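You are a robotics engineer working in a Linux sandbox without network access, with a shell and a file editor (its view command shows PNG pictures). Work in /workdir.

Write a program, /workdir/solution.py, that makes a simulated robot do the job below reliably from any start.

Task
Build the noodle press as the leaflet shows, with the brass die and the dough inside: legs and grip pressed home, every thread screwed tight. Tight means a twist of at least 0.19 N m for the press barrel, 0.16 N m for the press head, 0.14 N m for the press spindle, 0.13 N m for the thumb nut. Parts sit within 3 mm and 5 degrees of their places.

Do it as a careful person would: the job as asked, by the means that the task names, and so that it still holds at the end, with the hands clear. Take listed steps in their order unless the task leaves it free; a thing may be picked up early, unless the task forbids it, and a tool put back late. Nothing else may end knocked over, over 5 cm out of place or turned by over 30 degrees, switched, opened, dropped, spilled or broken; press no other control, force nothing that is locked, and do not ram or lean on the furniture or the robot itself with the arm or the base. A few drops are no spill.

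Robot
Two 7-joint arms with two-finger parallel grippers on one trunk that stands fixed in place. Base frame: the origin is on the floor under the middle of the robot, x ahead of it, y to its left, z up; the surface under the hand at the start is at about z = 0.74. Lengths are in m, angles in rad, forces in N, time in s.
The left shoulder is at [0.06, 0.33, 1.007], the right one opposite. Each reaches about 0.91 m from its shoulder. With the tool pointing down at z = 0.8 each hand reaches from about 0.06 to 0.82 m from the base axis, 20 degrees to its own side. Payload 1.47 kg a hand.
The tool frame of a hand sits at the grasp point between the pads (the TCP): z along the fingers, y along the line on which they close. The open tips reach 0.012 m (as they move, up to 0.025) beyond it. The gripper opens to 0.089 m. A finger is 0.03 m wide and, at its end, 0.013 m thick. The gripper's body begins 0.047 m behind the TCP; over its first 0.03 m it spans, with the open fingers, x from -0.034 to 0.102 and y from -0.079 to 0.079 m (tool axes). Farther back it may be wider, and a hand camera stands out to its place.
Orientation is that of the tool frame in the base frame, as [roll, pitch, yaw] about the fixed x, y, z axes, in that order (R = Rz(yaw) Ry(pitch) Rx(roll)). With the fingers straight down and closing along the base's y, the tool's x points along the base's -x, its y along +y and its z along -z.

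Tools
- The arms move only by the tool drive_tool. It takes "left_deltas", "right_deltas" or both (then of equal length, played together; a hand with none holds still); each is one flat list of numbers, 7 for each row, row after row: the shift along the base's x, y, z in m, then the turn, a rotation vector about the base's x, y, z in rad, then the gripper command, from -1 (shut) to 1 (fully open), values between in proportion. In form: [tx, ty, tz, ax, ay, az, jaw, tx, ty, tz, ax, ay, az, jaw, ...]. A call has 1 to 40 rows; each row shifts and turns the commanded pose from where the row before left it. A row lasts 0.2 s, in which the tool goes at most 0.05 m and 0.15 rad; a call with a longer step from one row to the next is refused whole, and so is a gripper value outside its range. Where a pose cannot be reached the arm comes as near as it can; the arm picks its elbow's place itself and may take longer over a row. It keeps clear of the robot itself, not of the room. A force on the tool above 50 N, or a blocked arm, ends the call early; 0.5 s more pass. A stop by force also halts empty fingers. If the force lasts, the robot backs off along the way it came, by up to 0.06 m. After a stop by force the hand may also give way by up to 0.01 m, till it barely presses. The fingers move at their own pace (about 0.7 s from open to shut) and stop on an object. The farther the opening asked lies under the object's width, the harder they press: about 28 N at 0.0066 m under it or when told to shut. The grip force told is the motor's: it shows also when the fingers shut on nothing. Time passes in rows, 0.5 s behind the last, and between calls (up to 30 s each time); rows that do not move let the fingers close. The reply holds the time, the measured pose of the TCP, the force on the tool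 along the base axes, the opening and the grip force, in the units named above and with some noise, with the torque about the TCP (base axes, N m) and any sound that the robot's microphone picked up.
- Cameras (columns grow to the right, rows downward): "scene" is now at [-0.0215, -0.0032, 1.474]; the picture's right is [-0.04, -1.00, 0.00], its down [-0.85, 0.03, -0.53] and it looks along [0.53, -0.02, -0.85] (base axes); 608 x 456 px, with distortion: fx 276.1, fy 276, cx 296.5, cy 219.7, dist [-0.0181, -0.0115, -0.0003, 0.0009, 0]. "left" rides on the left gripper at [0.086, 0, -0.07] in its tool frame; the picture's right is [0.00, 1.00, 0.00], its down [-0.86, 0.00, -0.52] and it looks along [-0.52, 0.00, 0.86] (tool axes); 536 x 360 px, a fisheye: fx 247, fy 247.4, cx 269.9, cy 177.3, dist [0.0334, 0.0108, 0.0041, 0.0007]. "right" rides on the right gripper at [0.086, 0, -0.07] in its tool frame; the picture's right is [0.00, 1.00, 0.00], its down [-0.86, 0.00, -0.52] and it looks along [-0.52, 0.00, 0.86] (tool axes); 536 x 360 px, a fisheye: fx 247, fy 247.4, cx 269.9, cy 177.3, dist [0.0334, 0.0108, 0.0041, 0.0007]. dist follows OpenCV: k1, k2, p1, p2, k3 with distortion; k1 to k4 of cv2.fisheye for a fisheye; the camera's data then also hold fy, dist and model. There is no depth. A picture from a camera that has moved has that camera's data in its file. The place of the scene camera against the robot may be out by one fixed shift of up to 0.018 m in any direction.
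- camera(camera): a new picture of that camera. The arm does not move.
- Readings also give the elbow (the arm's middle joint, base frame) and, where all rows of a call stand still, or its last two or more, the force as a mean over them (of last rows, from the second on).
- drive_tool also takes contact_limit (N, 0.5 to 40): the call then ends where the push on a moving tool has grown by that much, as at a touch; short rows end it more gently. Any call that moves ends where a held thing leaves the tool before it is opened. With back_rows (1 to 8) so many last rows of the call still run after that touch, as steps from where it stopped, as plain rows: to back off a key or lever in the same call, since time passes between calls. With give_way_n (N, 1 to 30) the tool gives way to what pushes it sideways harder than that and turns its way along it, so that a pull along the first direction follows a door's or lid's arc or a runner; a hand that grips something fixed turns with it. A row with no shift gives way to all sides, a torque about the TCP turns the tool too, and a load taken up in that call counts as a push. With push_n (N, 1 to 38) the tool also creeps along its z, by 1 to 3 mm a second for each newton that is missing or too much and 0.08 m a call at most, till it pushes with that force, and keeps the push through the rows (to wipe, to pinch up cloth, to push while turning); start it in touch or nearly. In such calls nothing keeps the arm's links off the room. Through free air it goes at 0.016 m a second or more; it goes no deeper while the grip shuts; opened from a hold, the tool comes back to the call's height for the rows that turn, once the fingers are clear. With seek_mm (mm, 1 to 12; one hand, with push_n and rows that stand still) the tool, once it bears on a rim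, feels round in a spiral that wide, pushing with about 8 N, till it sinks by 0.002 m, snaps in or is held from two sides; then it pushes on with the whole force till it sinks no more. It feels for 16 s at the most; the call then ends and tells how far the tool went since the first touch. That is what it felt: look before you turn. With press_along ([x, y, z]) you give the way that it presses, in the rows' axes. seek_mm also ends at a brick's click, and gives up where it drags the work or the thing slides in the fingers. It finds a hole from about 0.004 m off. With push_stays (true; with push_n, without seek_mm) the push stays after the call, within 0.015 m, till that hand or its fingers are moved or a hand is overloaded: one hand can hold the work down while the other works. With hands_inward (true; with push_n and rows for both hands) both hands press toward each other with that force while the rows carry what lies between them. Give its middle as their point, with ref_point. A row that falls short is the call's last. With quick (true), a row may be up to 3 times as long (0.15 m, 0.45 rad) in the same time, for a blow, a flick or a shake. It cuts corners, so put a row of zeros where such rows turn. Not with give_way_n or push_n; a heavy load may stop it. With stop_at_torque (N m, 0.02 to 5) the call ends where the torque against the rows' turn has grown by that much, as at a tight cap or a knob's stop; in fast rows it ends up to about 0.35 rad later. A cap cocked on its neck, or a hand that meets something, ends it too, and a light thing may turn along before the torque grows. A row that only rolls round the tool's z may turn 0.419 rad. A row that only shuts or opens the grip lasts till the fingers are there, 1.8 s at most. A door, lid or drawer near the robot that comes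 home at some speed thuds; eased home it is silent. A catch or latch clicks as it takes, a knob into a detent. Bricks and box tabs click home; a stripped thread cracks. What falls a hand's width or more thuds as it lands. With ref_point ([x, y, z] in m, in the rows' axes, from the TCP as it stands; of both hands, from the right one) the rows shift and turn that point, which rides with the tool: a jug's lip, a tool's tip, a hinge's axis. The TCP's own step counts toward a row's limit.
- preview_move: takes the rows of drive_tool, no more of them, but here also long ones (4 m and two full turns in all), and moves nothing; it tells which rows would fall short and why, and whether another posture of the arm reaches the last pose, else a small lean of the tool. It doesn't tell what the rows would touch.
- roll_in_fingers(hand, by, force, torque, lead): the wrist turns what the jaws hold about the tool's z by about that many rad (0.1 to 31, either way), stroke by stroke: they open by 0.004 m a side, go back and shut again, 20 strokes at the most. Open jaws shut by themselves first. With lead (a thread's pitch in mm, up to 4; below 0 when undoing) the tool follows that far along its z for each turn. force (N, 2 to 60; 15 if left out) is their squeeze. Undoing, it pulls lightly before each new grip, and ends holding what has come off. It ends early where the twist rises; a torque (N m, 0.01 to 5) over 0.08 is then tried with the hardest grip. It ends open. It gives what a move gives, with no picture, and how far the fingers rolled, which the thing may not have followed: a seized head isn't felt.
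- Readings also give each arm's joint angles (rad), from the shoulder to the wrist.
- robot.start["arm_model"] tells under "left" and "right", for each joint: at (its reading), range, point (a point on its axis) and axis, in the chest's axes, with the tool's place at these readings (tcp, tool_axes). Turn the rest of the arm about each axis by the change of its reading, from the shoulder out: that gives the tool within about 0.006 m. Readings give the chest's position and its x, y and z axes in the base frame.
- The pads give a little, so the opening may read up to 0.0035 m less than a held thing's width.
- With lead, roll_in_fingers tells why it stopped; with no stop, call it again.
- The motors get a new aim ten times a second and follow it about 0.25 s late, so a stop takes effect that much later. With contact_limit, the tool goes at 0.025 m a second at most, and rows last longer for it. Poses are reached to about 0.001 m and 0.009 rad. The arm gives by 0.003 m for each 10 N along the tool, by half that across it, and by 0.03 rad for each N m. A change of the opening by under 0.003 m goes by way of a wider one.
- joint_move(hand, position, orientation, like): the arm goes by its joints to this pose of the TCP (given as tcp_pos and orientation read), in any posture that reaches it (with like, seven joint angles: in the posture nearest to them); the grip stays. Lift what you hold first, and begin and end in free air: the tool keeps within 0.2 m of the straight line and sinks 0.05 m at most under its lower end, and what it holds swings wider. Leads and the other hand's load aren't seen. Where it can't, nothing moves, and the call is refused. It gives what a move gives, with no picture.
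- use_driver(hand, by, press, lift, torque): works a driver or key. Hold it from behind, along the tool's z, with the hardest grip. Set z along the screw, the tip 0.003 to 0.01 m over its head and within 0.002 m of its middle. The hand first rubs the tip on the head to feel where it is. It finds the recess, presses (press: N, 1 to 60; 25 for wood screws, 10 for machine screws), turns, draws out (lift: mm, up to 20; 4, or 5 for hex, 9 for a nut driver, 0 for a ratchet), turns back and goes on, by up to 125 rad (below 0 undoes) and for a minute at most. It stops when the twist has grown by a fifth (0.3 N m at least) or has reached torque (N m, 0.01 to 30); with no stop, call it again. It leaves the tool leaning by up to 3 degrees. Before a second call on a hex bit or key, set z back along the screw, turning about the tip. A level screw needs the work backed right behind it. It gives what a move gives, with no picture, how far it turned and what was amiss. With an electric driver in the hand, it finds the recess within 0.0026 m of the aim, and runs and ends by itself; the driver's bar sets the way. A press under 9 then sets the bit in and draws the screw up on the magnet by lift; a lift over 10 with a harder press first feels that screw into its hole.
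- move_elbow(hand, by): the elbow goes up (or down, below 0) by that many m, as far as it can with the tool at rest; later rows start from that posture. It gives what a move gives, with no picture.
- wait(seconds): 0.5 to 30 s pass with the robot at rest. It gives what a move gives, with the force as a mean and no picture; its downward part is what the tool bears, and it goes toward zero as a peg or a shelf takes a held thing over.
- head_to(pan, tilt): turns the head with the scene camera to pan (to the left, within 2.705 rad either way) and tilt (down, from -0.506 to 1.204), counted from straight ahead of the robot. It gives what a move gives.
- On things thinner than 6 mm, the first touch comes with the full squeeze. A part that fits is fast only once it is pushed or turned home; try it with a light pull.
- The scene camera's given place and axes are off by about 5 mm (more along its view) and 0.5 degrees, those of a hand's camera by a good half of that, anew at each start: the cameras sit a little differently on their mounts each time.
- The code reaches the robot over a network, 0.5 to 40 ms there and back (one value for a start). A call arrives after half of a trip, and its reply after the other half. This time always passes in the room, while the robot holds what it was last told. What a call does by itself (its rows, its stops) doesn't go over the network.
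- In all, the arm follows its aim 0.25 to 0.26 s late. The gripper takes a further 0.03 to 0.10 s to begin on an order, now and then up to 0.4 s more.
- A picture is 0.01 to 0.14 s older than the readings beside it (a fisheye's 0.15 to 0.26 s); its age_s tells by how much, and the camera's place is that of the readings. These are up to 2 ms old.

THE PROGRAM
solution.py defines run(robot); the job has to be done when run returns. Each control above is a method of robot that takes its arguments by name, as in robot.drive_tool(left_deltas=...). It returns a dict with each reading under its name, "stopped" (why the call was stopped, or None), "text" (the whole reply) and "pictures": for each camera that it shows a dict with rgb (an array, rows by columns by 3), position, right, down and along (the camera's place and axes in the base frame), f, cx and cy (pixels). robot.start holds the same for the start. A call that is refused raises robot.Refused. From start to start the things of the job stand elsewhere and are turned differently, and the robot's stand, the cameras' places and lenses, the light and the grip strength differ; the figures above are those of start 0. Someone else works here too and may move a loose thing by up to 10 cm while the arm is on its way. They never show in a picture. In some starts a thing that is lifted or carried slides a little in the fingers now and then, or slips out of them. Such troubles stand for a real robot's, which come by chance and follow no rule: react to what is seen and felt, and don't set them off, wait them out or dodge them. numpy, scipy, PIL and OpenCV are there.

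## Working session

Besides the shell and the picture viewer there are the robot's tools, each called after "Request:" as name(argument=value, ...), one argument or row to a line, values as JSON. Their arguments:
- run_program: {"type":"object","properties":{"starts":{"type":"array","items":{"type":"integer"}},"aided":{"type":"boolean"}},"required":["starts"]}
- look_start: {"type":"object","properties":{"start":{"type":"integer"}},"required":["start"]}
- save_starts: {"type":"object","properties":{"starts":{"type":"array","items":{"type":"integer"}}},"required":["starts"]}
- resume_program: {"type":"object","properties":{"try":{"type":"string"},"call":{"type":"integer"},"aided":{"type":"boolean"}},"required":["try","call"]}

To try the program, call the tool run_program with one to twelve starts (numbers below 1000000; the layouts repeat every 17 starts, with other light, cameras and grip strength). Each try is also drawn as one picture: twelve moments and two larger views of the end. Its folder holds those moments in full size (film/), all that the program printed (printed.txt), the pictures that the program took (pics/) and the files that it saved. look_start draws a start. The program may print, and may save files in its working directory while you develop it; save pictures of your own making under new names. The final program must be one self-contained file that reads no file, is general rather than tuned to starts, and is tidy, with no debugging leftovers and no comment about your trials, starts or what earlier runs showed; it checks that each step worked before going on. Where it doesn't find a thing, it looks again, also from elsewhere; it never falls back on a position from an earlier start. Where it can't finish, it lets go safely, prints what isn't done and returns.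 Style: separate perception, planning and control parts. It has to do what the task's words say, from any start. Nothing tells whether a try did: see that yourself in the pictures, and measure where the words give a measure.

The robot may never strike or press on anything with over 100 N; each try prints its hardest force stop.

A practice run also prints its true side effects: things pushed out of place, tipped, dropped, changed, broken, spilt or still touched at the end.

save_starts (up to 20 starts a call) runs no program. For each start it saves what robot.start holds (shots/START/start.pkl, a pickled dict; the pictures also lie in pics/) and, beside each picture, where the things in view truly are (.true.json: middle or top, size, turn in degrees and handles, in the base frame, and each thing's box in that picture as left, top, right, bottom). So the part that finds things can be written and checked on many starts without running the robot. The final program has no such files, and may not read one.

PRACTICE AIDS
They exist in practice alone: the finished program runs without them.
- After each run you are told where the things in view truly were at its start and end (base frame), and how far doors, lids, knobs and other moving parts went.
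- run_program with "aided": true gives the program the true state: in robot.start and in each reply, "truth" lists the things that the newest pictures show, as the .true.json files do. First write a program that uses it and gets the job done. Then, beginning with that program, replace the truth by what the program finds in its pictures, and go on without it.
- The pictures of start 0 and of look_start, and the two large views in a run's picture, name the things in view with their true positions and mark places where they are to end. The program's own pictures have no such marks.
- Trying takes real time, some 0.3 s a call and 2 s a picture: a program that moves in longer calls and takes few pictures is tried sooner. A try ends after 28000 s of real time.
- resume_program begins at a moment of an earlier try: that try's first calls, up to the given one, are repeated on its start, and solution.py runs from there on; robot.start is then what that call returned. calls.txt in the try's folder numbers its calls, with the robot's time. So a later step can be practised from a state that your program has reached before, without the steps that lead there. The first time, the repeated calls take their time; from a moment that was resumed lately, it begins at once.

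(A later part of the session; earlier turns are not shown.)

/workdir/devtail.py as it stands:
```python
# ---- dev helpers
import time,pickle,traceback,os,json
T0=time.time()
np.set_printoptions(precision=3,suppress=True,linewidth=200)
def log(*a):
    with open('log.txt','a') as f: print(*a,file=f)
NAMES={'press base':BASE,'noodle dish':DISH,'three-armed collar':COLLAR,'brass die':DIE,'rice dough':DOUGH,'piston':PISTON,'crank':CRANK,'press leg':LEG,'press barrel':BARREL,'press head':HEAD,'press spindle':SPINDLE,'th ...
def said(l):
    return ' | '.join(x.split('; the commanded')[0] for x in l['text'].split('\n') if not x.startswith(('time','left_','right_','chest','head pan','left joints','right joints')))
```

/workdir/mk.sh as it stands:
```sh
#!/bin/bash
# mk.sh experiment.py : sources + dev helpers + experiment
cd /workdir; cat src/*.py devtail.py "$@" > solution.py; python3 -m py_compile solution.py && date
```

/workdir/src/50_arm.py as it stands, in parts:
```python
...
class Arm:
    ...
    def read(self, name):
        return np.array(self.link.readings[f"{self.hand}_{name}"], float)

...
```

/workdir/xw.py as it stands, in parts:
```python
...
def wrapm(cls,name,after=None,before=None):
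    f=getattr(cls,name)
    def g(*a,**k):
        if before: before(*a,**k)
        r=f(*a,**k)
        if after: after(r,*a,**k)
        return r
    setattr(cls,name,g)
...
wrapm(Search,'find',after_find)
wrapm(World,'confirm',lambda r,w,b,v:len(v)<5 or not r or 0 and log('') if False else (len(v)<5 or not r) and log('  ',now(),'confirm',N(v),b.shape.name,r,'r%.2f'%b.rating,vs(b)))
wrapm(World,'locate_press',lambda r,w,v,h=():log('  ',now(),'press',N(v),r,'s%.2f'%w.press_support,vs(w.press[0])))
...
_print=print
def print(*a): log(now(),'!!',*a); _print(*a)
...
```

Request:
run_program(
  starts=[0,1,2,3,4,6,9,12],
  aided=true,
)

```text
start 0: the program crashed; ended at 44 s after 26 calls; force stops 0; side effects: none; picture: runs/020_start0/film.png
truly, at the start (base frame, m): press base middle [0.43, -0.03, 0.763], turned -90.0 degrees; noodle dish middle [0.312, 0.286, 0.763], turned -1.0 degrees; three-armed collar middle [0.463, 0.157, 0.758], turned 93.0 degrees; brass die middle [0.591, -0.306, 0.759], turned -39.0 degrees; rice dough middle [0.495, -0.4, 0.77], turned -112.0 degrees; piston middle [0.375, -0.45, 0.764], turned -5.0 degrees; crank middle [0.279, -0.14, 0.763], turned 146.0 degrees; press leg middle [0.58, 0.35, 0.81], turned -90.0 degrees; press leg middle [0.58, 0.28, 0.81], turned -90.0 degrees; press leg middle [0.58, 0.21, 0.81], turned -90.0 degrees; press barrel middle [0.344, -0.327, 0.787], turned -111.0 degrees; press head middle [0.589, -0.43, 0.767], turned -44.0 degrees; press spindle middle [0.302, 0.076, 0.796], turned 145.0 degrees; thumb nut middle [0.508, -0.228, 0.758], turned -71.0 degrees; wooden grip middle [0.269, -0.346, 0.757], turned 94.0 degrees; steel die middle [0.425, -0.185, 0.759], turned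 -90.0 degrees
truly, at the end (base frame, m): press base middle [0.43, -0.03, 0.763], turned -90.0 degrees; noodle dish middle [0.312, 0.286, 0.763], turned -1.0 degrees; three-armed collar middle [0.463, 0.157, 0.758], turned 93.0 degrees; brass die middle [0.591, -0.306, 0.759], turned -39.0 degrees; rice dough middle [0.495, -0.4, 0.77], turned -112.0 degrees; piston middle [0.375, -0.45, 0.764], turned -5.0 degrees; crank middle [0.279, -0.14, 0.763], turned 146.0 degrees; press leg middle [0.58, 0.35, 0.81], turned -90.0 degrees; press leg middle [0.58, 0.28, 0.81], turned -90.0 degrees; press leg middle [0.58, 0.21, 0.81], turned -90.0 degrees; press barrel middle [0.344, -0.327, 0.787], turned -111.0 degrees; press head middle [0.589, -0.43, 0.767], turned -44.0 degrees; press spindle middle [0.302, 0.076, 0.796], turned 145.0 degrees; thumb nut middle [0.508, -0.228, 0.758], turned -71.0 degrees; wooden grip middle [0.269, -0.346, 0.757], turned 94.0 degrees; green board middle [0.46, -0.03, 0.745], turned -90.0 degrees
Traceback (most recent call last):
  File "solution.py", line 2256, in run
    try: b.build()
         ~~~~~~~^^
  File "solution.py", line 1805, in build
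    self.get_to_know_table()
    ~~~~~~~~~~~~~~~~~~~~~~^^
  File "solution.py", line 1896, in get_to_know_table
    self.world = World(views)
                 ~~~~~^^^^^^^
  File "solution.py", line 988, in __init__
    self.press = self.search(views).find([BASE])
                 ~~~~~~~~~~~~~~~~~~~~~~~^^^^^^^^
  File "solution.py", line 2219, in g
    if after: after(r,*a,**k)
              ~~~~~^^^^^^^^^^
  File "solution.py", line 2235, in after_find
    log('  ',now(),'FIND',N(s.views),[x.name for x in shapes] if len(shapes)<5 else len(shapes),'->',len(r))
    ~~~^^^^^^^^^^^^^^^^^^^^^^^^^^^^^^^^^^^^^^^^^^^^^^^^^^^^^^^^^^^^^^^^^^^^^^^^^^^^^^^^^^^^^^^^^^^^^^^^^^^^^
  File "solution.py", line 2183, in log
    with open('log.txt','a') as f: print(*a,file=f)
                                   ~~~~~^^^^^^^^^^^
TypeError: print() got an unexpected keyword argument 'file'

During handling of the above exception, another exception occurred:

Traceback (most recent call last):
  File "solution.py", line 2257, in run
    except Exception: log(traceback.format_exc()); raise
                      ~~~^^^^^^^^^^^^^^^^^^^^^^^^
  File "solution.py", line 2183, in log
    with open('log.txt','a') as f: print(*a,file=f)
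                                   ~~~~~^^^^^^^^^^^
TypeError: print() got an unexpected keyword argument 'file'

During handling of the above exception, another exception occurred:

Traceback (most recent call last):
  File "solution.py", line 2258, in run
    finally: dump(); log('END',now(),'real %.0f'%(time.time()-T0))
                     ~~~^^^^^^^^^^^^^^^^^^^^^^^^^^^^^^^^^^^^^^^^^^
  File "solution.py", line 2183, in log
    with open('log.txt','a') as f: print(*a,file=f)
                                   ~~~~~^^^^^^^^^^^
TypeError: print() got an unexpected keyword argument 'file'

start 1: the program crashed; ended at 42 s after 26 calls; force stops 0; side effects: none; picture: runs/020_start1/film.png
truly, at the start (base frame, m): press base middle [0.43, 0.02, 0.763], turned -90.0 degrees; noodle dish middle [0.448, 0.389, 0.763], turned -117.0 degrees; three-armed collar middle [0.401, 0.22, 0.758], turned -84.0 degrees; brass die middle [0.472, -0.266, 0.759], turned -50.0 degrees; rice dough middle [0.506, -0.373, 0.77], turned 36.0 degrees; piston middle [0.609, -0.429, 0.759], turned -44.0 degrees; crank middle [0.46, -0.435, 0.754], turned 8.0 degrees; press leg middle [0.58, 0.4, 0.81], turned -90.0 degrees; press leg middle [0.58, 0.33, 0.81], turned -90.0 degrees; press leg middle [0.58, 0.26, 0.81], turned -90.0 degrees; press barrel middle [0.598, 0.018, 0.787], turned -126.0 degrees; press head middle [0.548, -0.173, 0.767], turned 119.0 degrees; press spindle middle [0.663, 0.293, 0.786], turned -150.0 degrees; thumb nut middle [0.272, -0.047, 0.748], turned -24.0 degrees; wooden grip middle [0.383, -0.42, 0.757], turned 14.0 degrees; green board middle [0.46, 0.02, 0.745], turned -90.0 degrees
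truly, at the end (base frame, m): press base middle [0.43, 0.02, 0.763], turned -90.0 degrees; noodle dish middle [0.448, 0.389, 0.763], turned -117.0 degrees; three-armed collar middle [0.401, 0.22, 0.758], turned -84.0 degrees; brass die middle [0.472, -0.266, 0.759], turned -50.0 degrees; rice dough middle [0.506, -0.373, 0.77], turned 36.0 degrees; piston middle [0.609, -0.429, 0.759], turned -44.0 degrees; crank middle [0.46, -0.435, 0.754], turned 8.0 degrees; press leg middle [0.58, 0.4, 0.81], turned -90.0 degrees; press leg middle [0.58, 0.33, 0.81], turned -90.0 degrees; press leg middle [0.58, 0.26, 0.81], turned -90.0 degrees; press barrel middle [0.598, 0.018, 0.787], turned -126.0 degrees; press head middle [0.548, -0.173, 0.767], turned 119.0 degrees; press spindle middle [0.663, 0.293, 0.786], turned -150.0 degrees; thumb nut middle [0.272, -0.047, 0.748], turned -24.0 degrees; wooden grip middle [0.383, -0.42, 0.757], turned 14.0 degrees; steel die middle [0.425, -0.135, 0.759], turned -90.0 degrees
Traceback (most recent call last):
  File "solution.py", line 2256, in run
    try: b.build()
         ~~~~~~~^^
  File "solution.py", line 1805, in build
    self.get_to_know_table()
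    ~~~~~~~~~~~~~~~~~~~~~~^^
  File "solution.py", line 1896, in get_to_know_table
    self.world = World(views)
                 ~~~~~^^^^^^^
  File "solution.py", line 988, in __init__
    self.press = self.search(views).find([BASE])
                 ~~~~~~~~~~~~~~~~~~~~~~~^^^^^^^^
  File "solution.py", line 2219, in g
    if after: after(r,*a,**k)
              ~~~~~^^^^^^^^^^
  File "solution.py", line 2235, in after_find
    log('  ',now(),'FIND',N(s.views),[x.name for x in shapes] if len(shapes)<5 else len(shapes),'->',len(r))
    ~~~^^^^^^^^^^^^^^^^^^^^^^^^^^^^^^^^^^^^^^^^^^^^^^^^^^^^^^^^^^^^^^^^^^^^^^^^^^^^^^^^^^^^^^^^^^^^^^^^^^^^^
  File "solution.py", line 2183, in log
    with open('log.txt','a') as f: print(*a,file=f)
                                   ~~~~~^^^^^^^^^^^
TypeError: print() got an unexpected keyword argument 'file'

During handling of the above exception, another exception occurred:

Traceback (most recent call last):
  File "solution.py", line 2257, in run
    except Exception: log(traceback.format_exc()); raise
                      ~~~^^^^^^^^^^^^^^^^^^^^^^^^
  File "solution.py", line 2183, in log
    with open('log.txt','a') as f: print(*a,file=f)
                                   ~~~~~^^^^^^^^^^^
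TypeError: print() got an unexpected keyword argument 'file'

During handling of the above exception, another exception occurred:

Traceback (most recent call last):
  File "solution.py", line 2258, in run
    finally: dump(); log('END',now(),'real %.0f'%(time.time()-T0))
                     ~~~^^^^^^^^^^^^^^^^^^^^^^^^^^^^^^^^^^^^^^^^^^
  File "solution.py", line 2183, in log
    with open('log.txt','a') as f: print(*a,file=f)
                                   ~~~~~^^^^^^^^^^^
TypeError: print() got an unexpected keyword argument 'file'

start 2: the program crashed; ended at 43 s after 26 calls; force stops 0; side effects: none; picture: runs/020_start2/film.png
truly, at the start (base frame, m): press base middle [0.426, 0.1, 0.763], turned 180.0 degrees; noodle dish middle [0.332, 0.482, 0.763], turned 35.0 degrees; three-armed collar middle [0.441, 0.311, 0.758], turned -75.0 degrees; brass die middle [0.381, -0.136, 0.759], turned 144.0 degrees; rice dough middle [0.596, -0.303, 0.77], turned -139.0 degrees; piston middle [0.559, -0.22, 0.764], turned -21.0 degrees; crank middle [0.288, 0.204, 0.764], turned 101.0 degrees; press leg middle [0.573, 0.501, 0.81], turned -89.0 degrees; press leg middle [0.573, 0.431, 0.81], turned -89.0 degrees; press leg middle [0.574, 0.361, 0.81], turned -89.0 degrees; press barrel middle [0.425, -0.293, 0.787], turned 162.0 degrees; press head middle [0.554, -0.132, 0.767], turned -54.0 degrees; press spindle middle [0.567, 0.141, 0.796], turned -120.0 degrees; thumb nut middle [0.265, -0.077, 0.752], turned 95.0 degrees; wooden grip middle [0.626, -0.188, 0.766], turned 139.0 degrees; wooden block middle [0.574, 0.396, 0.765], turned -89.0 degrees
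truly, at the end (base frame, m): press base middle [0.426, 0.1, 0.763], turned 180.0 degrees; noodle dish middle [0.332, 0.482, 0.763], turned 35.0 degrees; three-armed collar middle [0.441, 0.311, 0.758], turned -75.0 degrees; brass die middle [0.381, -0.136, 0.759], turned 144.0 degrees; rice dough middle [0.596, -0.303, 0.77], turned -139.0 degrees; piston middle [0.559, -0.22, 0.764], turned -21.0 degrees; crank middle [0.288, 0.204, 0.764], turned 101.0 degrees; press leg middle [0.573, 0.501, 0.81], turned -89.0 degrees; press leg middle [0.573, 0.431, 0.81], turned -89.0 degrees; press leg middle [0.574, 0.361, 0.81], turned -89.0 degrees; press barrel middle [0.425, -0.293, 0.787], turned 162.0 degrees; press head middle [0.554, -0.132, 0.767], turned -54.0 degrees; press spindle middle [0.567, 0.141, 0.796], turned -120.0 degrees; thumb nut middle [0.265, -0.077, 0.752], turned 95.0 degrees; wooden grip middle [0.626, -0.188, 0.766], turned 139.0 degrees; noodle press leaflet middle [0.78, -0.113, 0.873], turned -83.0 degrees
Traceback (most recent call last):
  File "solution.py", line 2256, in run
    try: b.build()
         ~~~~~~~^^
  File "solution.py", line 1805, in build
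    self.get_to_know_table()
    ~~~~~~~~~~~~~~~~~~~~~~^^
  File "solution.py", line 1896, in get_to_know_table
    self.world = World(views)
                 ~~~~~^^^^^^^
  File "solution.py", line 988, in __init__
    self.press = self.search(views).find([BASE])
                 ~~~~~~~~~~~~~~~~~~~~~~~^^^^^^^^
  File "solution.py", line 2219, in g
    if after: after(r,*a,**k)
              ~~~~~^^^^^^^^^^
  File "solution.py", line 2235, in after_find
    log('  ',now(),'FIND',N(s.views),[x.name for x in shapes] if len(shapes)<5 else len(shapes),'->',len(r))
    ~~~^^^^^^^^^^^^^^^^^^^^^^^^^^^^^^^^^^^^^^^^^^^^^^^^^^^^^^^^^^^^^^^^^^^^^^^^^^^^^^^^^^^^^^^^^^^^^^^^^^^^^
  File "solution.py", line 2183, in log
    with open('log.txt','a') as f: print(*a,file=f)
                                   ~~~~~^^^^^^^^^^^
TypeError: print() got an unexpected keyword argument 'file'

During handling of the above exception, another exception occurred:

Traceback (most recent call last):
  File "solution.py", line 2257, in run
    except Exception: log(traceback.format_exc()); raise
                      ~~~^^^^^^^^^^^^^^^^^^^^^^^^
  File "solution.py", line 2183, in log
    with open('log.txt','a') as f: print(*a,file=f)
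                                   ~~~~~^^^^^^^^^^^
TypeError: print() got an unexpected keyword argument 'file'

During handling of the above exception, another exception occurred:

Traceback (most recent call last):
  File "solution.py", line 2258, in run
    finally: dump(); log('END',now(),'real %.0f'%(time.time()-T0))
                     ~~~^^^^^^^^^^^^^^^^^^^^^^^^^^^^^^^^^^^^^^^^^^
  File "solution.py", line 2183, in log
    with open('log.txt','a') as f: print(*a,file=f)
                                   ~~~~~^^^^^^^^^^^
TypeError: print() got an unexpected keyword argument 'file'

start 3: the program crashed; ended at 44 s after 26 calls; force stops 0; side effects: none; picture: runs/020_start3/film.png
truly, at the start (base frame, m): press base middle [0.38, 0.02, 0.763], turned -90.0 degrees; noodle dish middle [0.353, 0.394, 0.763], turned 77.0 degrees; three-armed collar middle [0.396, 0.219, 0.758], turned -162.0 degrees; brass die middle [0.421, -0.27, 0.759], turned 38.0 degrees; rice dough middle [0.412, -0.34, 0.77], turned -105.0 degrees; piston middle [0.319, -0.408, 0.764], turned 147.0 degrees; crank middle [0.271, -0.315, 0.764], turned -26.0 degrees; press leg middle [0.53, 0.4, 0.81], turned -90.0 degrees; press leg middle [0.53, 0.33, 0.81], turned -90.0 degrees; press leg middle [0.53, 0.26, 0.81], turned -90.0 degrees; press barrel middle [0.538, 0.037, 0.787], turned 166.0 degrees; press head middle [0.516, -0.271, 0.767], turned -23.0 degrees; press spindle middle [0.616, 0.325, 0.786], turned -81.0 degrees; thumb nut middle [0.297, -0.236, 0.758], turned 39.0 degrees; wooden grip middle [0.449, -0.43, 0.75], turned 167.0 degrees; wooden block middle [0.53, 0.295, 0.765], turned -90.0 degrees
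truly, at the end (base frame, m): press base middle [0.38, 0.02, 0.763], turned -90.0 degrees; noodle dish middle [0.353, 0.394, 0.763], turned 77.0 degrees; three-armed collar middle [0.396, 0.219, 0.758], turned -162.0 degrees; brass die middle [0.421, -0.27, 0.759], turned 38.0 degrees; rice dough middle [0.412, -0.34, 0.77], turned -105.0 degrees; piston middle [0.319, -0.408, 0.764], turned 147.0 degrees; crank middle [0.271, -0.315, 0.764], turned -26.0 degrees; press leg middle [0.53, 0.4, 0.81], turned -90.0 degrees; press leg middle [0.53, 0.33, 0.81], turned -90.0 degrees; press leg middle [0.53, 0.26, 0.81], turned -90.0 degrees; press barrel middle [0.538, 0.037, 0.787], turned 166.0 degrees; press head middle [0.516, -0.271, 0.767], turned -23.0 degrees; press spindle middle [0.616, 0.325, 0.786], turned -81.0 degrees; thumb nut middle [0.297, -0.236, 0.758], turned 39.0 degrees; wooden grip middle [0.449, -0.43, 0.75], turned 167.0 degrees; noodle press leaflet middle [0.709, -0.172, 0.873], turned -92.0 degrees
Traceback (most recent call last):
  File "solution.py", line 2256, in run
    try: b.build()
         ~~~~~~~^^
  File "solution.py", line 1805, in build
    self.get_to_know_table()
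    ~~~~~~~~~~~~~~~~~~~~~~^^
  File "solution.py", line 1896, in get_to_know_table
    self.world = World(views)
                 ~~~~~^^^^^^^
  File "solution.py", line 988, in __init__
    self.press = self.search(views).find([BASE])
                 ~~~~~~~~~~~~~~~~~~~~~~~^^^^^^^^
  File "solution.py", line 2219, in g
    if after: after(r,*a,**k)
              ~~~~~^^^^^^^^^^
  File "solution.py", line 2235, in after_find
    log('  ',now(),'FIND',N(s.views),[x.name for x in shapes] if len(shapes)<5 else len(shapes),'->',len(r))
    ~~~^^^^^^^^^^^^^^^^^^^^^^^^^^^^^^^^^^^^^^^^^^^^^^^^^^^^^^^^^^^^^^^^^^^^^^^^^^^^^^^^^^^^^^^^^^^^^^^^^^^^^
  File "solution.py", line 2183, in log
    with open('log.txt','a') as f: print(*a,file=f)
                                   ~~~~~^^^^^^^^^^^
TypeError: print() got an unexpected keyword argument 'file'

During handling of the above exception, another exception occurred:

Traceback (most recent call last):
  File "solution.py", line 2257, in run
    except Exception: log(traceback.format_exc()); raise
                      ~~~^^^^^^^^^^^^^^^^^^^^^^^^
  File "solution.py", line 2183, in log
    with open('log.txt','a') as f: print(*a,file=f)
                                   ~~~~~^^^^^^^^^^^
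TypeError: print() got an unexpected keyword argument 'file'

During handling of the above exception, another exception occurred:

Traceback (most recent call last):
  File "solution.py", line 2258, in run
    finally: dump(); log('END',now(),'real %.0f'%(time.time()-T0))
                     ~~~^^^^^^^^^^^^^^^^^^^^^^^^^^^^^^^^^^^^^^^^^^
  File "solution.py", line 2183, in log
    with open('log.txt','a') as f: print(*a,file=f)
                                   ~~~~~^^^^^^^^^^^
TypeError: print() got an unexpected keyword argument 'file'

start 4: the program crashed; ended at 45 s after 26 calls; force stops 0; side effects: none; picture: runs/020_start4/film.png
truly, at the start (base frame, m): press base middle [0.48, 0.02, 0.763], turned -90.0 degrees; noodle dish middle [0.389, 0.368, 0.763], turned -78.0 degrees; three-armed collar middle [0.448, 0.21, 0.758], turned -90.0 degrees; brass die middle [0.651, -0.248, 0.759], turned -127.0 degrees; rice dough middle [0.365, -0.406, 0.77], turned -106.0 degrees; piston middle [0.324, -0.343, 0.761], turned 173.0 degrees; crank middle [0.348, -0.021, 0.764], turned 103.0 degrees; press leg middle [0.63, 0.4, 0.81], turned -90.0 degrees; press leg middle [0.63, 0.33, 0.81], turned -90.0 degrees; press leg middle [0.63, 0.26, 0.81], turned -90.0 degrees; press barrel middle [0.318, -0.215, 0.784], turned -4.0 degrees; press head middle [0.546, -0.35, 0.767], turned -180.0 degrees; press spindle middle [0.313, 0.276, 0.786], turned -168.0 degrees; thumb nut middle [0.604, -0.438, 0.748], turned -168.0 degrees; wooden grip middle [0.456, -0.396, 0.766], turned -77.0 degrees; steel die middle [0.475, -0.135, 0.759], turned -90.0 degrees
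truly, at the end (base frame, m): press base middle [0.48, 0.02, 0.763], turned -90.0 degrees; noodle dish middle [0.389, 0.368, 0.763], turned -78.0 degrees; three-armed collar middle [0.448, 0.21, 0.758], turned -90.0 degrees; brass die middle [0.651, -0.248, 0.759], turned -127.0 degrees; rice dough middle [0.365, -0.406, 0.77], turned -106.0 degrees; piston middle [0.324, -0.343, 0.761], turned 173.0 degrees; crank middle [0.348, -0.021, 0.764], turned 103.0 degrees; press leg middle [0.63, 0.4, 0.81], turned -90.0 degrees; press leg middle [0.63, 0.33, 0.81], turned -90.0 degrees; press leg middle [0.63, 0.26, 0.81], turned -90.0 degrees; press barrel middle [0.318, -0.215, 0.784], turned -4.0 degrees; press head middle [0.546, -0.35, 0.767], turned -180.0 degrees; press spindle middle [0.313, 0.276, 0.786], turned -168.0 degrees; thumb nut middle [0.604, -0.438, 0.748], turned -168.0 degrees; wooden grip middle [0.456, -0.396, 0.766], turned -77.0 degrees; steel die middle [0.475, -0.135, 0.759], turned -90.0 degrees
Traceback (most recent call last):
  File "solution.py", line 2256, in run
    try: b.build()
         ~~~~~~~^^
  File "solution.py", line 1805, in build
    self.get_to_know_table()
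    ~~~~~~~~~~~~~~~~~~~~~~^^
  File "solution.py", line 1896, in get_to_know_table
    self.world = World(views)
                 ~~~~~^^^^^^^
  File "solution.py", line 988, in __init__
    self.press = self.search(views).find([BASE])
                 ~~~~~~~~~~~~~~~~~~~~~~~^^^^^^^^
  File "solution.py", line 2219, in g
    if after: after(r,*a,**k)
              ~~~~~^^^^^^^^^^
  File "solution.py", line 2235, in after_find
    log('  ',now(),'FIND',N(s.views),[x.name for x in shapes] if len(shapes)<5 else len(shapes),'->',len(r))
    ~~~^^^^^^^^^^^^^^^^^^^^^^^^^^^^^^^^^^^^^^^^^^^^^^^^^^^^^^^^^^^^^^^^^^^^^^^^^^^^^^^^^^^^^^^^^^^^^^^^^^^^^
  File "solution.py", line 2183, in log
    with open('log.txt','a') as f: print(*a,file=f)
                                   ~~~~~^^^^^^^^^^^
TypeError: print() got an unexpected keyword argument 'file'

During handling of the above exception, another exception occurred:

Traceback (most recent call last):
  File "solution.py", line 2257, in run
    except Exception: log(traceback.format_exc()); raise
                      ~~~^^^^^^^^^^^^^^^^^^^^^^^^
  File "solution.py", line 2183, in log
    with open('log.txt','a') as f: print(*a,file=f)
                                   ~~~~~^^^^^^^^^^^
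TypeError: print() got an unexpected keyword argument 'file'

During handling of the above exception, another exception occurred:

Traceback (most recent call last):
  File "solution.py", line 2258, in run
    finally: dump(); log('END',now(),'real %.0f'%(time.time()-T0))
                     ~~~^^^^^^^^^^^^^^^^^^^^^^^^^^^^^^^^^^^^^^^^^^
  File "solution.py", line 2183, in log
    with open('log.txt','a') as f: print(*a,file=f)
                                   ~~~~~^^^^^^^^^^^
TypeError: print() got an unexpected keyword argument 'file'

start 6: the program crashed; ended at 43 s after 26 calls; force stops 0; side effects: none; picture: runs/020_start6/film.png
truly, at the start (base frame, m): press base middle [0.507, 0.105, 0.763], turned -173.0 degrees; noodle dish middle [0.381, 0.48, 0.763], turned -130.0 degrees; three-armed collar middle [0.448, 0.31, 0.758], turned -90.0 degrees; brass die middle [0.527, -0.32, 0.756], turned 118.0 degrees; rice dough middle [0.548, -0.109, 0.77], turned -109.0 degrees; piston middle [0.395, -0.194, 0.764], turned -156.0 degrees; crank middle [0.332, 0.076, 0.764], turned 41.0 degrees; press leg middle [0.63, 0.5, 0.81], turned -90.0 degrees; press leg middle [0.63, 0.43, 0.81], turned -90.0 degrees; press leg middle [0.63, 0.36, 0.81], turned -90.0 degrees; press barrel middle [0.62, -0.05, 0.787], turned -90.0 degrees; press head middle [0.615, -0.257, 0.767], turned -26.0 degrees; press spindle middle [0.35, 0.208, 0.796], turned 134.0 degrees; thumb nut middle [0.325, -0.207, 0.751], turned -147.0 degrees; wooden grip middle [0.356, -0.288, 0.766], turned 41.0 degrees; steel die middle [0.475, -0.035, 0.759], turned -90.0 degrees
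truly, at the end (base frame, m): press base middle [0.507, 0.105, 0.763], turned -173.0 degrees; noodle dish middle [0.381, 0.48, 0.763], turned -130.0 degrees; three-armed collar middle [0.448, 0.31, 0.758], turned -90.0 degrees; brass die middle [0.527, -0.32, 0.756], turned 118.0 degrees; rice dough middle [0.548, -0.109, 0.77], turned -109.0 degrees; piston middle [0.395, -0.194, 0.764], turned -156.0 degrees; crank middle [0.332, 0.076, 0.764], turned 41.0 degrees; press leg middle [0.63, 0.5, 0.81], turned -90.0 degrees; press leg middle [0.63, 0.43, 0.81], turned -90.0 degrees; press leg middle [0.63, 0.36, 0.81], turned -90.0 degrees; press barrel middle [0.62, -0.05, 0.787], turned -90.0 degrees; press head middle [0.615, -0.257, 0.767], turned -26.0 degrees; press spindle middle [0.35, 0.208, 0.796], turned 134.0 degrees; thumb nut middle [0.325, -0.207, 0.751], turned -147.0 degrees; wooden grip middle [0.356, -0.288, 0.766], turned 41.0 degrees; steel die middle [0.475, -0.035, 0.759], turned -90.0 degrees
Traceback (most recent call last):
  File "solution.py", line 2256, in run
    try: b.build()
         ~~~~~~~^^
  File "solution.py", line 1805, in build
    self.get_to_know_table()
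    ~~~~~~~~~~~~~~~~~~~~~~^^
  File "solution.py", line 1896, in get_to_know_table
    self.world = World(views)
                 ~~~~~^^^^^^^
  File "solution.py", line 988, in __init__
    self.press = self.search(views).find([BASE])
                 ~~~~~~~~~~~~~~~~~~~~~~~^^^^^^^^
  File "solution.py", line 2219, in g
    if after: after(r,*a,**k)
              ~~~~~^^^^^^^^^^
  File "solution.py", line 2235, in after_find
    log('  ',now(),'FIND',N(s.views),[x.name for x in shapes] if len(shapes)<5 else len(shapes),'->',len(r))
    ~~~^^^^^^^^^^^^^^^^^^^^^^^^^^^^^^^^^^^^^^^^^^^^^^^^^^^^^^^^^^^^^^^^^^^^^^^^^^^^^^^^^^^^^^^^^^^^^^^^^^^^^
  File "solution.py", line 2183, in log
    with open('log.txt','a') as f: print(*a,file=f)
                                   ~~~~~^^^^^^^^^^^
TypeError: print() got an unexpected keyword argument 'file'

During handling of the above exception, another exception occurred:

Traceback (most recent call last):
  File "solution.py", line 2257, in run
    except Exception: log(traceback.format_exc()); raise
                      ~~~^^^^^^^^^^^^^^^^^^^^^^^^
  File "solution.py", line 2183, in log
    with open('log.txt','a') as f: print(*a,file=f)
                                   ~~~~~^^^^^^^^^^^
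TypeError: print() got an unexpected keyword argument 'file'

During handling of the above exception, another exception occurred:

Traceback (most recent call last):
  File "solution.py", line 2258, in run
    finally: dump(); log('END',now(),'real %.0f'%(time.time()-T0))
                     ~~~^^^^^^^^^^^^^^^^^^^^^^^^^^^^^^^^^^^^^^^^^^
  File "solution.py", line 2183, in log
    with open('log.txt','a') as f: print(*a,file=f)
                                   ~~~~~^^^^^^^^^^^
TypeError: print() got an unexpected keyword argument 'file'

start 9: the program crashed; ended at 41 s after 26 calls; force stops 0; side effects: none; picture: runs/020_start9/film.png
truly, at the start (base frame, m): press base middle [0.53, 0.12, 0.763], turned -90.0 degrees; noodle dish middle [0.48, 0.47, 0.763], turned -90.0 degrees; three-armed collar middle [0.551, 0.308, 0.758], turned 12.0 degrees; brass die middle [0.674, -0.092, 0.759], turned -121.0 degrees; rice dough middle [0.734, -0.332, 0.76], turned 96.0 degrees; piston middle [0.429, -0.198, 0.764], turned 71.0 degrees; crank middle [0.37, -0.106, 0.76], turned -111.0 degrees; press leg middle [0.68, 0.5, 0.81], turned -90.0 degrees; press leg middle [0.68, 0.43, 0.81], turned -90.0 degrees; press leg middle [0.68, 0.36, 0.81], turned -90.0 degrees; press barrel middle [0.701, 0.148, 0.787], turned 50.0 degrees; press head middle [0.515, -0.308, 0.767], turned -69.0 degrees; press spindle middle [0.63, 0.519, 0.796], turned -164.0 degrees; thumb nut middle [0.586, -0.252, 0.758], turned -53.0 degrees; wooden grip middle [0.411, -0.015, 0.766], turned 128.0 degrees; steel die middle [0.525, -0.035, 0.759], turned -90.0 degrees
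truly, at the end (base frame, m): press base middle [0.53, 0.12, 0.763], turned -90.0 degrees; noodle dish middle [0.48, 0.47, 0.763], turned -90.0 degrees; three-armed collar middle [0.551, 0.308, 0.758], turned 12.0 degrees; brass die middle [0.674, -0.092, 0.759], turned -121.0 degrees; rice dough middle [0.734, -0.332, 0.76], turned 96.0 degrees; piston middle [0.429, -0.198, 0.764], turned 71.0 degrees; crank middle [0.37, -0.106, 0.76], turned -111.0 degrees; press leg middle [0.68, 0.5, 0.81], turned -90.0 degrees; press leg middle [0.68, 0.43, 0.81], turned -90.0 degrees; press leg middle [0.68, 0.36, 0.81], turned -90.0 degrees; press barrel middle [0.701, 0.148, 0.787], turned 50.0 degrees; press head middle [0.515, -0.308, 0.767], turned -69.0 degrees; press spindle middle [0.63, 0.519, 0.796], turned -164.0 degrees; thumb nut middle [0.586, -0.252, 0.758], turned -53.0 degrees; wooden grip middle [0.411, -0.015, 0.766], turned 128.0 degrees; steel die middle [0.525, -0.035, 0.759], turned -90.0 degrees
Traceback (most recent call last):
  File "solution.py", line 2256, in run
    try: b.build()
         ~~~~~~~^^
  File "solution.py", line 1805, in build
    self.get_to_know_table()
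    ~~~~~~~~~~~~~~~~~~~~~~^^
  File "solution.py", line 1896, in get_to_know_table
    self.world = World(views)
                 ~~~~~^^^^^^^
  File "solution.py", line 988, in __init__
    self.press = self.search(views).find([BASE])
                 ~~~~~~~~~~~~~~~~~~~~~~~^^^^^^^^
  File "solution.py", line 2219, in g
    if after: after(r,*a,**k)
              ~~~~~^^^^^^^^^^
  File "solution.py", line 2235, in after_find
    log('  ',now(),'FIND',N(s.views),[x.name for x in shapes] if len(shapes)<5 else len(shapes),'->',len(r))
    ~~~^^^^^^^^^^^^^^^^^^^^^^^^^^^^^^^^^^^^^^^^^^^^^^^^^^^^^^^^^^^^^^^^^^^^^^^^^^^^^^^^^^^^^^^^^^^^^^^^^^^^^
  File "solution.py", line 2183, in log
    with open('log.txt','a') as f: print(*a,file=f)
                                   ~~~~~^^^^^^^^^^^
TypeError: print() got an unexpected keyword argument 'file'

During handling of the above exception, another exception occurred:

Traceback (most recent call last):
  File "solution.py", line 2257, in run
    except Exception: log(traceback.format_exc()); raise
                      ~~~^^^^^^^^^^^^^^^^^^^^^^^^
  File "solution.py", line 2183, in log
    with open('log.txt','a') as f: print(*a,file=f)
                                   ~~~~~^^^^^^^^^^^
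TypeError: print() got an unexpected keyword argument 'file'

During handling of the above exception, another exception occurred:

Traceback (most recent call last):
  File "solution.py", line 2258, in run
    finally: dump(); log('END',now(),'real %.0f'%(time.time()-T0))
                     ~~~^^^^^^^^^^^^^^^^^^^^^^^^^^^^^^^^^^^^^^^^^^
  File "solution.py", line 2183, in log
    with open('log.txt','a') as f: print(*a,file=f)
                                   ~~~~~^^^^^^^^^^^
TypeError: print() got an unexpected keyword argument 'file'

start 12: the program crashed; ended at 40 s after 26 calls; force stops 0; side effects: none; picture: runs/020_start12/film.png
truly, at the start (base frame, m): press base middle [0.476, 0.017, 0.763], turned -90.0 degrees; noodle dish middle [0.439, 0.386, 0.763], turned 101.0 degrees; three-armed collar middle [0.436, 0.216, 0.758], turned -100.0 degrees; brass die middle [0.365, -0.262, 0.759], turned 124.0 degrees; rice dough middle [0.517, -0.411, 0.77], turned 116.0 degrees; piston middle [0.545, -0.246, 0.764], turned 107.0 degrees; crank middle [0.403, -0.135, 0.764], turned -99.0 degrees; press leg middle [0.622, 0.398, 0.81], turned -90.0 degrees; press leg middle [0.623, 0.328, 0.81], turned -90.0 degrees; press leg middle [0.624, 0.258, 0.81], turned -90.0 degrees; press barrel middle [0.57, -0.159, 0.787], turned -123.0 degrees; press head middle [0.595, -0.332, 0.767], turned -12.0 degrees; press spindle middle [0.71, 0.299, 0.786], turned 48.0 degrees; thumb nut middle [0.322, -0.139, 0.752], turned 113.0 degrees; wooden grip middle [0.444, -0.389, 0.766], turned -145.0 degrees; steel die middle [0.472, -0.138, 0.759], turned -90.0 degrees
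truly, at the end (base frame, m): press base middle [0.476, 0.017, 0.763], turned -90.0 degrees; noodle dish middle [0.439, 0.386, 0.763], turned 101.0 degrees; three-armed collar middle [0.436, 0.216, 0.758], turned -100.0 degrees; brass die middle [0.365, -0.262, 0.759], turned 124.0 degrees; rice dough middle [0.517, -0.411, 0.77], turned 116.0 degrees; piston middle [0.545, -0.246, 0.764], turned 107.0 degrees; crank middle [0.403, -0.135, 0.764], turned -99.0 degrees; press leg middle [0.622, 0.398, 0.81], turned -90.0 degrees; press leg middle [0.623, 0.328, 0.81], turned -90.0 degrees; press leg middle [0.624, 0.258, 0.81], turned -90.0 degrees; press barrel middle [0.57, -0.159, 0.787], turned -123.0 degrees; press head middle [0.595, -0.332, 0.767], turned -12.0 degrees; press spindle middle [0.71, 0.299, 0.786], turned 48.0 degrees; thumb nut middle [0.322, -0.139, 0.752], turned 113.0 degrees; wooden grip middle [0.444, -0.389, 0.766], turned -145.0 degrees; steel die middle [0.472, -0.138, 0.759], turned -90.0 degrees
Traceback (most recent call last):
  File "solution.py", line 2256, in run
    try: b.build()
         ~~~~~~~^^
  File "solution.py", line 1805, in build
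    self.get_to_know_table()
    ~~~~~~~~~~~~~~~~~~~~~~^^
  File "solution.py", line 1896, in get_to_know_table
    self.world = World(views)
                 ~~~~~^^^^^^^
  File "solution.py", line 988, in __init__
    self.press = self.search(views).find([BASE])
                 ~~~~~~~~~~~~~~~~~~~~~~~^^^^^^^^
  File "solution.py", line 2219, in g
    if after: after(r,*a,**k)
              ~~~~~^^^^^^^^^^
  File "solution.py", line 2235, in after_find
    log('  ',now(),'FIND',N(s.views),[x.name for x in shapes] if len(shapes)<5 else len(shapes),'->',len(r))
    ~~~^^^^^^^^^^^^^^^^^^^^^^^^^^^^^^^^^^^^^^^^^^^^^^^^^^^^^^^^^^^^^^^^^^^^^^^^^^^^^^^^^^^^^^^^^^^^^^^^^^^^^
  File "solution.py", line 2183, in log
    with open('log.txt','a') as f: print(*a,file=f)
                                   ~~~~~^^^^^^^^^^^
TypeError: print() got an unexpected keyword argument 'file'

During handling of the above exception, another exception occurred:

Traceback (most recent call last):
  File "solution.py", line 2257, in run
    except Exception: log(traceback.format_exc()); raise
                      ~~~^^^^^^^^^^^^^^^^^^^^^^^^
  File "solution.py", line 2183, in log
    with open('log.txt','a') as f: print(*a,file=f)
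                                   ~~~~~^^^^^^^^^^^
TypeError: print() got an unexpected keyword argument 'file'

During handling of the above exception, another exception occurred:

Traceback (most recent call last):
  File "solution.py", line 2258, in run
    finally: dump(); log('END',now(),'real %.0f'%(time.time()-T0))
                     ~~~^^^^^^^^^^^^^^^^^^^^^^^^^^^^^^^^^^^^^^^^^^
  File "solution.py", line 2183, in log
    with open('log.txt','a') as f: print(*a,file=f)
                                   ~~~~~^^^^^^^^^^^
TypeError: print() got an unexpected keyword argument 'file'
```

```bash
cd /workdir; python3 - <<'E'
s=open('devtail.py').read()
s=s.replace("f: print(*a,file=f)","f: f.write(' '.join(map(str,a))+'\\n')")
open('devtail.py','w').write(s)
s=open('xw.py').read()
s=s.replace("except Exception: log(traceback.format_exc()); raise","except Exception: log(traceback.format_exc()); _print('CRASH')")
s=s.replace("wrapm(World,'confirm',lambda r,w,b,v:len(v)<5 or not r or 0 and log('') if False else (len(v)<5 or not r) and log(","wrapm(World,'confirm',lambda r,w,b,v:(len(v)<5 or not r) and log(")
open('xw.py','w').write(s)
E
echo "del STEPS[1:]" > x2.py; ./mk.sh xw.py x2.py
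```

```text
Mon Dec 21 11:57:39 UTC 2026
```

Request:
run_program(
  starts=[16],
  aided=true,
)

```text
start 16: the program ran to its end; ended at 461 s after 227 calls; force stops 0; side effects: none; picture: runs/021_start16/film.png
truly, at the start (base frame, m): press base middle [0.48, 0.07, 0.763], turned -90.0 degrees; noodle dish middle [0.484, 0.424, 0.763], turned -36.0 degrees; three-armed collar middle [0.423, 0.244, 0.758], turned -177.0 degrees; brass die middle [0.524, -0.341, 0.759], turned 33.0 degrees; rice dough middle [0.383, -0.347, 0.77], turned 54.0 degrees; piston middle [0.477, -0.222, 0.764], turned -86.0 degrees; crank middle [0.651, 0.057, 0.764], turned -35.0 degrees; press leg middle [0.63, 0.45, 0.81], turned -90.0 degrees; press leg middle [0.63, 0.38, 0.81], turned -90.0 degrees; press leg middle [0.63, 0.31, 0.81], turned -90.0 degrees; press barrel middle [0.566, -0.111, 0.787], turned 59.0 degrees; press head middle [0.604, -0.211, 0.767], turned -82.0 degrees; press spindle middle [0.66, 0.184, 0.796], turned -95.0 degrees; thumb nut middle [0.65, -0.025, 0.758], turned -28.0 degrees; wooden grip middle [0.384, -0.193, 0.766], turned -47.0 degrees; steel die middle [0.475, -0.085, 0.759], turned -90.0 degrees
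truly, at the end (base frame, m): press base middle [0.48, 0.07, 0.763], turned -90.0 degrees; noodle dish middle [0.484, 0.424, 0.763], turned -36.0 degrees; three-armed collar middle [0.423, 0.244, 0.758], turned -177.0 degrees; brass die middle [0.524, -0.341, 0.759], turned 33.0 degrees; rice dough middle [0.383, -0.347, 0.77], turned 54.0 degrees; piston middle [0.477, -0.222, 0.764], turned -86.0 degrees; crank middle [0.651, 0.057, 0.764], turned -35.0 degrees; press leg middle [0.55, 0.19, 0.794], turned 26.0 degrees; press leg middle [0.591, 0.151, 0.794], turned -180.0 degrees; press leg middle [0.491, 0.211, 0.794], turned 5.0 degrees; press barrel middle [0.566, -0.111, 0.787], turned 59.0 degrees; press head middle [0.604, -0.211, 0.767], turned -82.0 degrees; press spindle middle [0.66, 0.184, 0.796], turned -95.0 degrees; thumb nut middle [0.65, -0.025, 0.758], turned -28.0 degrees; wooden grip middle [0.384, -0.193, 0.766], turned -47.0 degrees
Fitting the leg: it does not snap home.
Fitting the leg: it does not snap home.
Fitting the leg: it does not snap home.
Fitting the leg: it does not snap home.
Fitting the leg: it does not snap home.
Fitting the leg: it does not snap home.
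Stopping: the leg could not be fitted.
Not fitted: leg
```

```bash
cd /workdir; cut -c1-300 runs/021_start16/log.txt
```

```text
     42 FIND v0..11 ['base'] -> 1
        base r0.67 [0.48  0.071 0.763] sure err[ 0.4  0.6 -0.4] tilt 0/0 dyaw 45.1
     42 FIND v0..11 15 -> 15
        dish r0.48 [0.485 0.423 0.763]  err[ 0.9 -0.7 -0.1] tilt 0/0
  42 #26 == leg left final c-1.2 lean0 depth0 aside0 [0.63 0.31 0.81] -> [0.53  0.121 0.762] real 93
     83 confirm v12 leg True r0.67 err[-0.9  0.5 -0.4] tilt 0/0
        88 #33 drive l {'contact_limit': 4} p [0.627, 0.3101, 0.8159] F [0.3, 0.2, 0.5] w 0.0326 
     89 closed w17.0 grip [1.2 0.  0. ]
     94 held v13 leg s0.74 moved [ 0.9  0.5 -2.7] [ 0.6 -2.1 -0. ] err[ 1.7 -2.   1.5] tilt 2/1
     94 press v13 True s0.45 err[-0.5 -0.5 -0.4] tilt 0/0 dyaw 44.3
        98 #39 drive l {'give_way_n': 2, 'contact_limit': 5} p [0.5283, 0.1223, 0.81] F [0.8, -0.9, 0.2] w 0.017 stopped in row 12 (left hand): touch
       100 #40 drive l {'contact_limit': 10} p [0.5296, 0.1214, 0.8099] F [-2.3, -0.2, 8.4] w 0.017 
       101 #41 drive l {'contact_limit': 3} p [0.5296, 0.1213, 0.8099] F [-0.8, 0.2, 2.8] w 0.017 
       103 #42 drive l {'contact_limit': 13} p [0.5305, 0.1211, 0.8097] F [-1.6, 1.0, 11.9] w 0.017 
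       104 #43 drive l {'contact_limit': 3} p [0.5306, 0.121, 0.8098] F [0.8, 0.1, 6.0] w 0.017 
 105 !! Fitting the leg: it does not snap home.
    108 held v14 leg s0.56 moved [-1.7  0.1  0. ] [-0.6 -2.7 -0.1] err[ 0.7 -1.1  1.4] tilt 3/3
       111 #48 drive l {'contact_limit': 2} p [0.5275, 0.2317, 0.7994] F [0.4, 0.0, 0.0] w 0.017 stopped in row 6 (left hand): touch
 114 #50 == leg left final c-1.2 lean0 depth0 aside0 [0.63 0.38 0.81] -> [0.531 0.12  0.762] real 194
    119 confirm v15 leg True r0.66 err[-0.3 -0.1 -0.4] tilt 0/0
       124 #56 drive l {'contact_limit': 4} p [0.6286, 0.3793, 0.8152] F [0.7, -0.5, -1.2] w 0.0328 
    125 closed w17.2 grip [ 1.2  0.  -1.2]
    131 held v16 leg s0.76 moved [ 0.7  0.8 -2.8] [-0.1 -2.5 -0. ] err[ 1.7 -2.2  1.6] tilt 3/1
    131 press v16 True s0.43 err[-0.4 -0.5 -0.4] tilt 0/0 dyaw 43.8
       135 #62 drive l {'give_way_n': 2, 'contact_limit': 5} p [0.5287, 0.1214, 0.809] F [-0.3, -0.8, -0.9] w 0.0172 stopped in row 12 (left hand): touch
       137 #63 drive l {'contact_limit': 10} p [0.5292, 0.1209, 0.809] F [0.3, 0.0, 1.5] w 0.0172 stopped in row 6 (left hand): touch
       138 #64 drive l {'contact_limit': 3} p [0.5289, 0.1213, 0.8128] F [0.1, 0.5, -1.3] w 0.0172 
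       140 #65 drive l {'contact_limit': 13} p [0.5283, 0.1212, 0.8091] F [-1.4, 0.6, 2.8] w 0.0172 
       142 #66 drive l {'contact_limit': 3} p [0.5288, 0.1215, 0.8116] F [0.1, 0.1, -1.9] w 0.0172 
 143 !! Fitting the leg: it does not snap home.
    146 held v17 leg s0.75 moved [-0.5  0.1 -1.1] [-0.  -3.5  0. ] err[ 3.  -1.9  3.5] tilt 4/1
       148 #71 drive l {'contact_limit': 2} p [0.585, 0.1517, 0.799] F [0.5, -0.8, -0.4] w 0.0172 stopped in row 4 (left hand): touch
    208 press v18..29 True s0.52 err[-0.3  0.  -0.4] tilt 0/0 dyaw 43.5
    208 FIND v18..29 ['dish'] -> 1
        dish r0.41 [0.484 0.423 0.763]  err[ 0.4 -0.6 -0.1] tilt 0/0
 208 #102 == leg left final c-1.2 lean0 depth0 aside0 [0.63 0.45 0.81] -> [0.532 0.119 0.762] real 374
    238 confirm v30 leg True r0.66 err[-0.7  0.  -0.4] tilt 0/0
       243 #109 drive l {'contact_limit': 4} p [0.6285, 0.4496, 0.8168] F [0.3, 1.0, 0.3] w 0.0328 
    244 closed w17.1 grip [0.9 0.  0.4]
    250 held v31 leg s0.74 moved [ 1.1  0.3 -2.2] [ 0.2 -1.8 -0. ] err[ 1.3 -1.2  1.9] tilt 2/0
    250 press v31 True s0.47 err[-0.2 -0.3 -0.3] tilt 0/0 dyaw 43.5
       254 #115 drive l {'give_way_n': 2, 'contact_limit': 5} p [0.5292, 0.1224, 0.8108] F [0.7, 0.1, -0.7] w 0.0171 stopped in row 12 (left hand): touch
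       256 #116 drive l {'contact_limit': 10} p [0.5308, 0.1213, 0.8106] F [-3.1, 1.7, 8.3] w 0.0171 
       258 #117 drive l {'contact_limit': 3} p [0.5305, 0.1216, 0.8106] F [2.3, -2.1, 1.3] w 0.0171 
       259 #118 drive l {'contact_limit': 13} p [0.5303, 0.1217, 0.8105] F [-1.9, 0.9, 14.1] w 0.0171 
       261 #119 drive l {'contact_limit': 3} p [0.5303, 0.1218, 0.8105] F [-0.5, -0.3, 6.9] w 0.0171 
 262 !! Fitting the leg: it does not snap home.
    270 held v32 leg s0.74 moved [-0.4  0.3 -1.4] [-0.2 -3.  -0. ] err[-0.   3.5  2.5] tilt 3/1
       272 #124 drive l {'contact_limit': 2} p [0.5509, 0.1837, 0.8006] F [-0.3, -0.8, 0.8] w 0.0171 stopped in row 5 (left hand): touch
 275 #126 == leg left final c-1.1 lean0 depth0 aside0 [0.531 0.23  0.795] -> [0.532 0.119 0.762] real 468
    284 confirm v33 leg True r0.69 err[-1.  -0.8  0.6] tilt 0/0
       289 #132 drive l {'contact_limit': 4} p [0.5292, 0.2304, 0.8015] F [0.3, 0.5, 0.0] w 0.0328 
    290 closed w18.1 grip [0.2 0.  0.5]
    296 held v34 leg s0.73 moved [ 0.7  0.2 -1.7] [ 0.5 -2.5  0. ] err[ 2.1 -1.2  1.7] tilt 3/1
    296 press v34 True s0.53 err[-0.1 -0.5 -0.3] tilt 0/0 dyaw 44.0
       300 #138 drive l {'give_way_n': 2, 'contact_limit': 5} p [0.5304, 0.1208, 0.8119] F [-0.2, 0.1, 0.3] w 0.0181 stopped in row 12 (left hand): touch
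       302 #139 drive l {'contact_limit': 10} p [0.5309, 0.1206, 0.8117] F [1.4, 0.1, 0.5] w 0.0181 stopped in row 6 (left hand): touch
       303 #140 drive l {'contact_limit': 3} p [0.5304, 0.1208, 0.8153] F [-0.5, 0.5, -1.0] w 0.0181 
       305 #141 drive l {'contact_limit': 13} p [0.5296, 0.1204, 0.8119] F [-1.3, 0.3, 2.2] w 0.0181 
       306 #142 drive l {'contact_limit': 3} p [0.5302, 0.1202, 0.8139] F [0.2, -0.2, -1.5] w 0.0181 
 307 !! Fitting the leg: it does not snap home.
    311 held v35 leg s0.79 moved [-1.4  0.3  0.1] [-0.3 -2.5 -0. ] err[ 2.5 -1.1  2.3] tilt 2/0
       313 #147 drive l {'contact_limit': 2} p [0.488, 0.211, 0.8025] F [-0.4, 0.6, -1.2] w 0.0181 stopped in row 5 (left hand): touch
    362 press v36..47 True s0.54 err[-0.4  0.6 -0.3] tilt 0/0 dyaw 44.1
    362 FIND v36..47 ['dish'] -> 1
        dish r0.48 [0.484 0.423 0.763]  err[ 0.4 -0.5 -0.1] tilt 0/0
 362 #178 == leg left final c-1.2 lean0 depth0 aside0 [0.589 0.15  0.795] -> [0.531 0.121 0.762] real 625
    389 confirm v48 leg True r0.68 err[-0.1 -0.7  0.6] tilt 0/0
       395 #185 drive l {'contact_limit': 4} p [0.5906, 0.1495, 0.8009] F [-0.4, -0.3, -0.2] w 0.0334 
    396 closed w17.3 grip [-0.5  0.  -0.2]
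    400 held v49 leg s0.73 moved [ 0.3  1.  -2.2] [ 0.3 -2.2 -0. ] err[ 1.8 -2.8  2. ] tilt 2/0
    400 press v49 True s0.46 err[-0.8 -0.7 -0.3] tilt 0/0 dyaw 44.1
       404 #191 drive l {'give_way_n': 2, 'contact_limit': 5} p [0.5294, 0.1223, 0.811] F [0.2, 0.5, 0.5] w 0.0173 stopped in row 12 (left hand): touch
       406 #192 drive l {'contact_limit': 10} p [0.5303, 0.1221, 0.8108] F [-2.3, 0.5, 7.7] w 0.0173 
       407 #193 drive l {'contact_limit': 3} p [0.5302, 0.1221, 0.8108] F [0.6, -0.6, 4.0] w 0.0173 
       409 #194 drive l {'contact_limit': 13} p [0.5322, 0.1209, 0.8107] F [-2.0, 0.4, 12.5] w 0.0173 
       410 #195 drive l {'contact_limit': 3} p [0.5315, 0.1214, 0.8106] F [2.4, -0.5, 3.1] w 0.0173 
 411 !! Fitting the leg: it does not snap home.
    414 held v50 leg s0.74 moved [-1.4 -0.1 -0.6] [-0.1 -3.9 -0. ] err[ 0.9 -2.6  1.9] tilt 4/2
       417 #200 drive l {'contact_limit': 2} p [0.5899, 0.1525, 0.8004] F [0.4, 0.2, -0.2] w 0.0173 stopped in row 5 (left hand): touch
 420 #202 == leg left final c-1.1 lean0 depth0 aside0 [0.55  0.188 0.795] -> [0.531 0.119 0.762] real 718
    426 confirm v51 leg True r0.67 err[ 0.  -0.   0.6] tilt 0/0
       432 #208 drive l {'contact_limit': 4} p [0.5502, 0.1876, 0.8006] F [0.3, 0.2, -0.1] w 0.0327 
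    433 closed w17.7 grip [-0.6  0.  -0.6]
    436 held v52 leg s0.74 moved [ 0.7  0.9 -2.1] [ 0.4 -2.6 -0. ] err[ 2.  -2.5  1.9] tilt 3/1
    436 press v52 True s0.44 err[-0.7 -0.7 -0.3] tilt 0/0 dyaw 44.2
       441 #214 drive l {'give_way_n': 2, 'contact_limit': 5} p [0.53, 0.1214, 0.8108] F [-0.8, 0.1, -0.5] w 0.0177 stopped in row 12 (left hand): touch
       443 #215 drive l {'contact_limit': 10} p [0.5305, 0.1216, 0.8106] F [-0.5, 0.2, 0.6] w 0.0177 stopped in row 6 (left hand): touch
       444 #216 drive l {'contact_limit': 3} p [0.5295, 0.1221, 0.8153] F [-0.6, -1.0, -1.4] w 0.0177 
       446 #217 drive l {'contact_limit': 13} p [0.5299, 0.122, 0.8107] F [-2.0, 0.7, 3.4] w 0.0177 
       447 #218 drive l {'contact_limit': 3} p [0.5298, 0.121, 0.8121] F [-0.4, -0.2, -1.0] w 0.0177 
 448 !! Fitting the leg: it does not snap home.
 448 !! Stopping: the leg could not be fitted.
    452 held v53 leg s0.79 moved [-0.9 -0.1 -1.3] [-0.5 -3.4 -0.1] err[ 2.6 -0.2  3.5] tilt 3/1
       454 #223 drive l {'contact_limit': 2} p [0.5467, 0.19, 0.8011] F [0.2, 0.7, -0.5] w 0.0177 stopped in row 4 (left hand): touch
 461 !! Not fitted: leg
END  461 real 801
```

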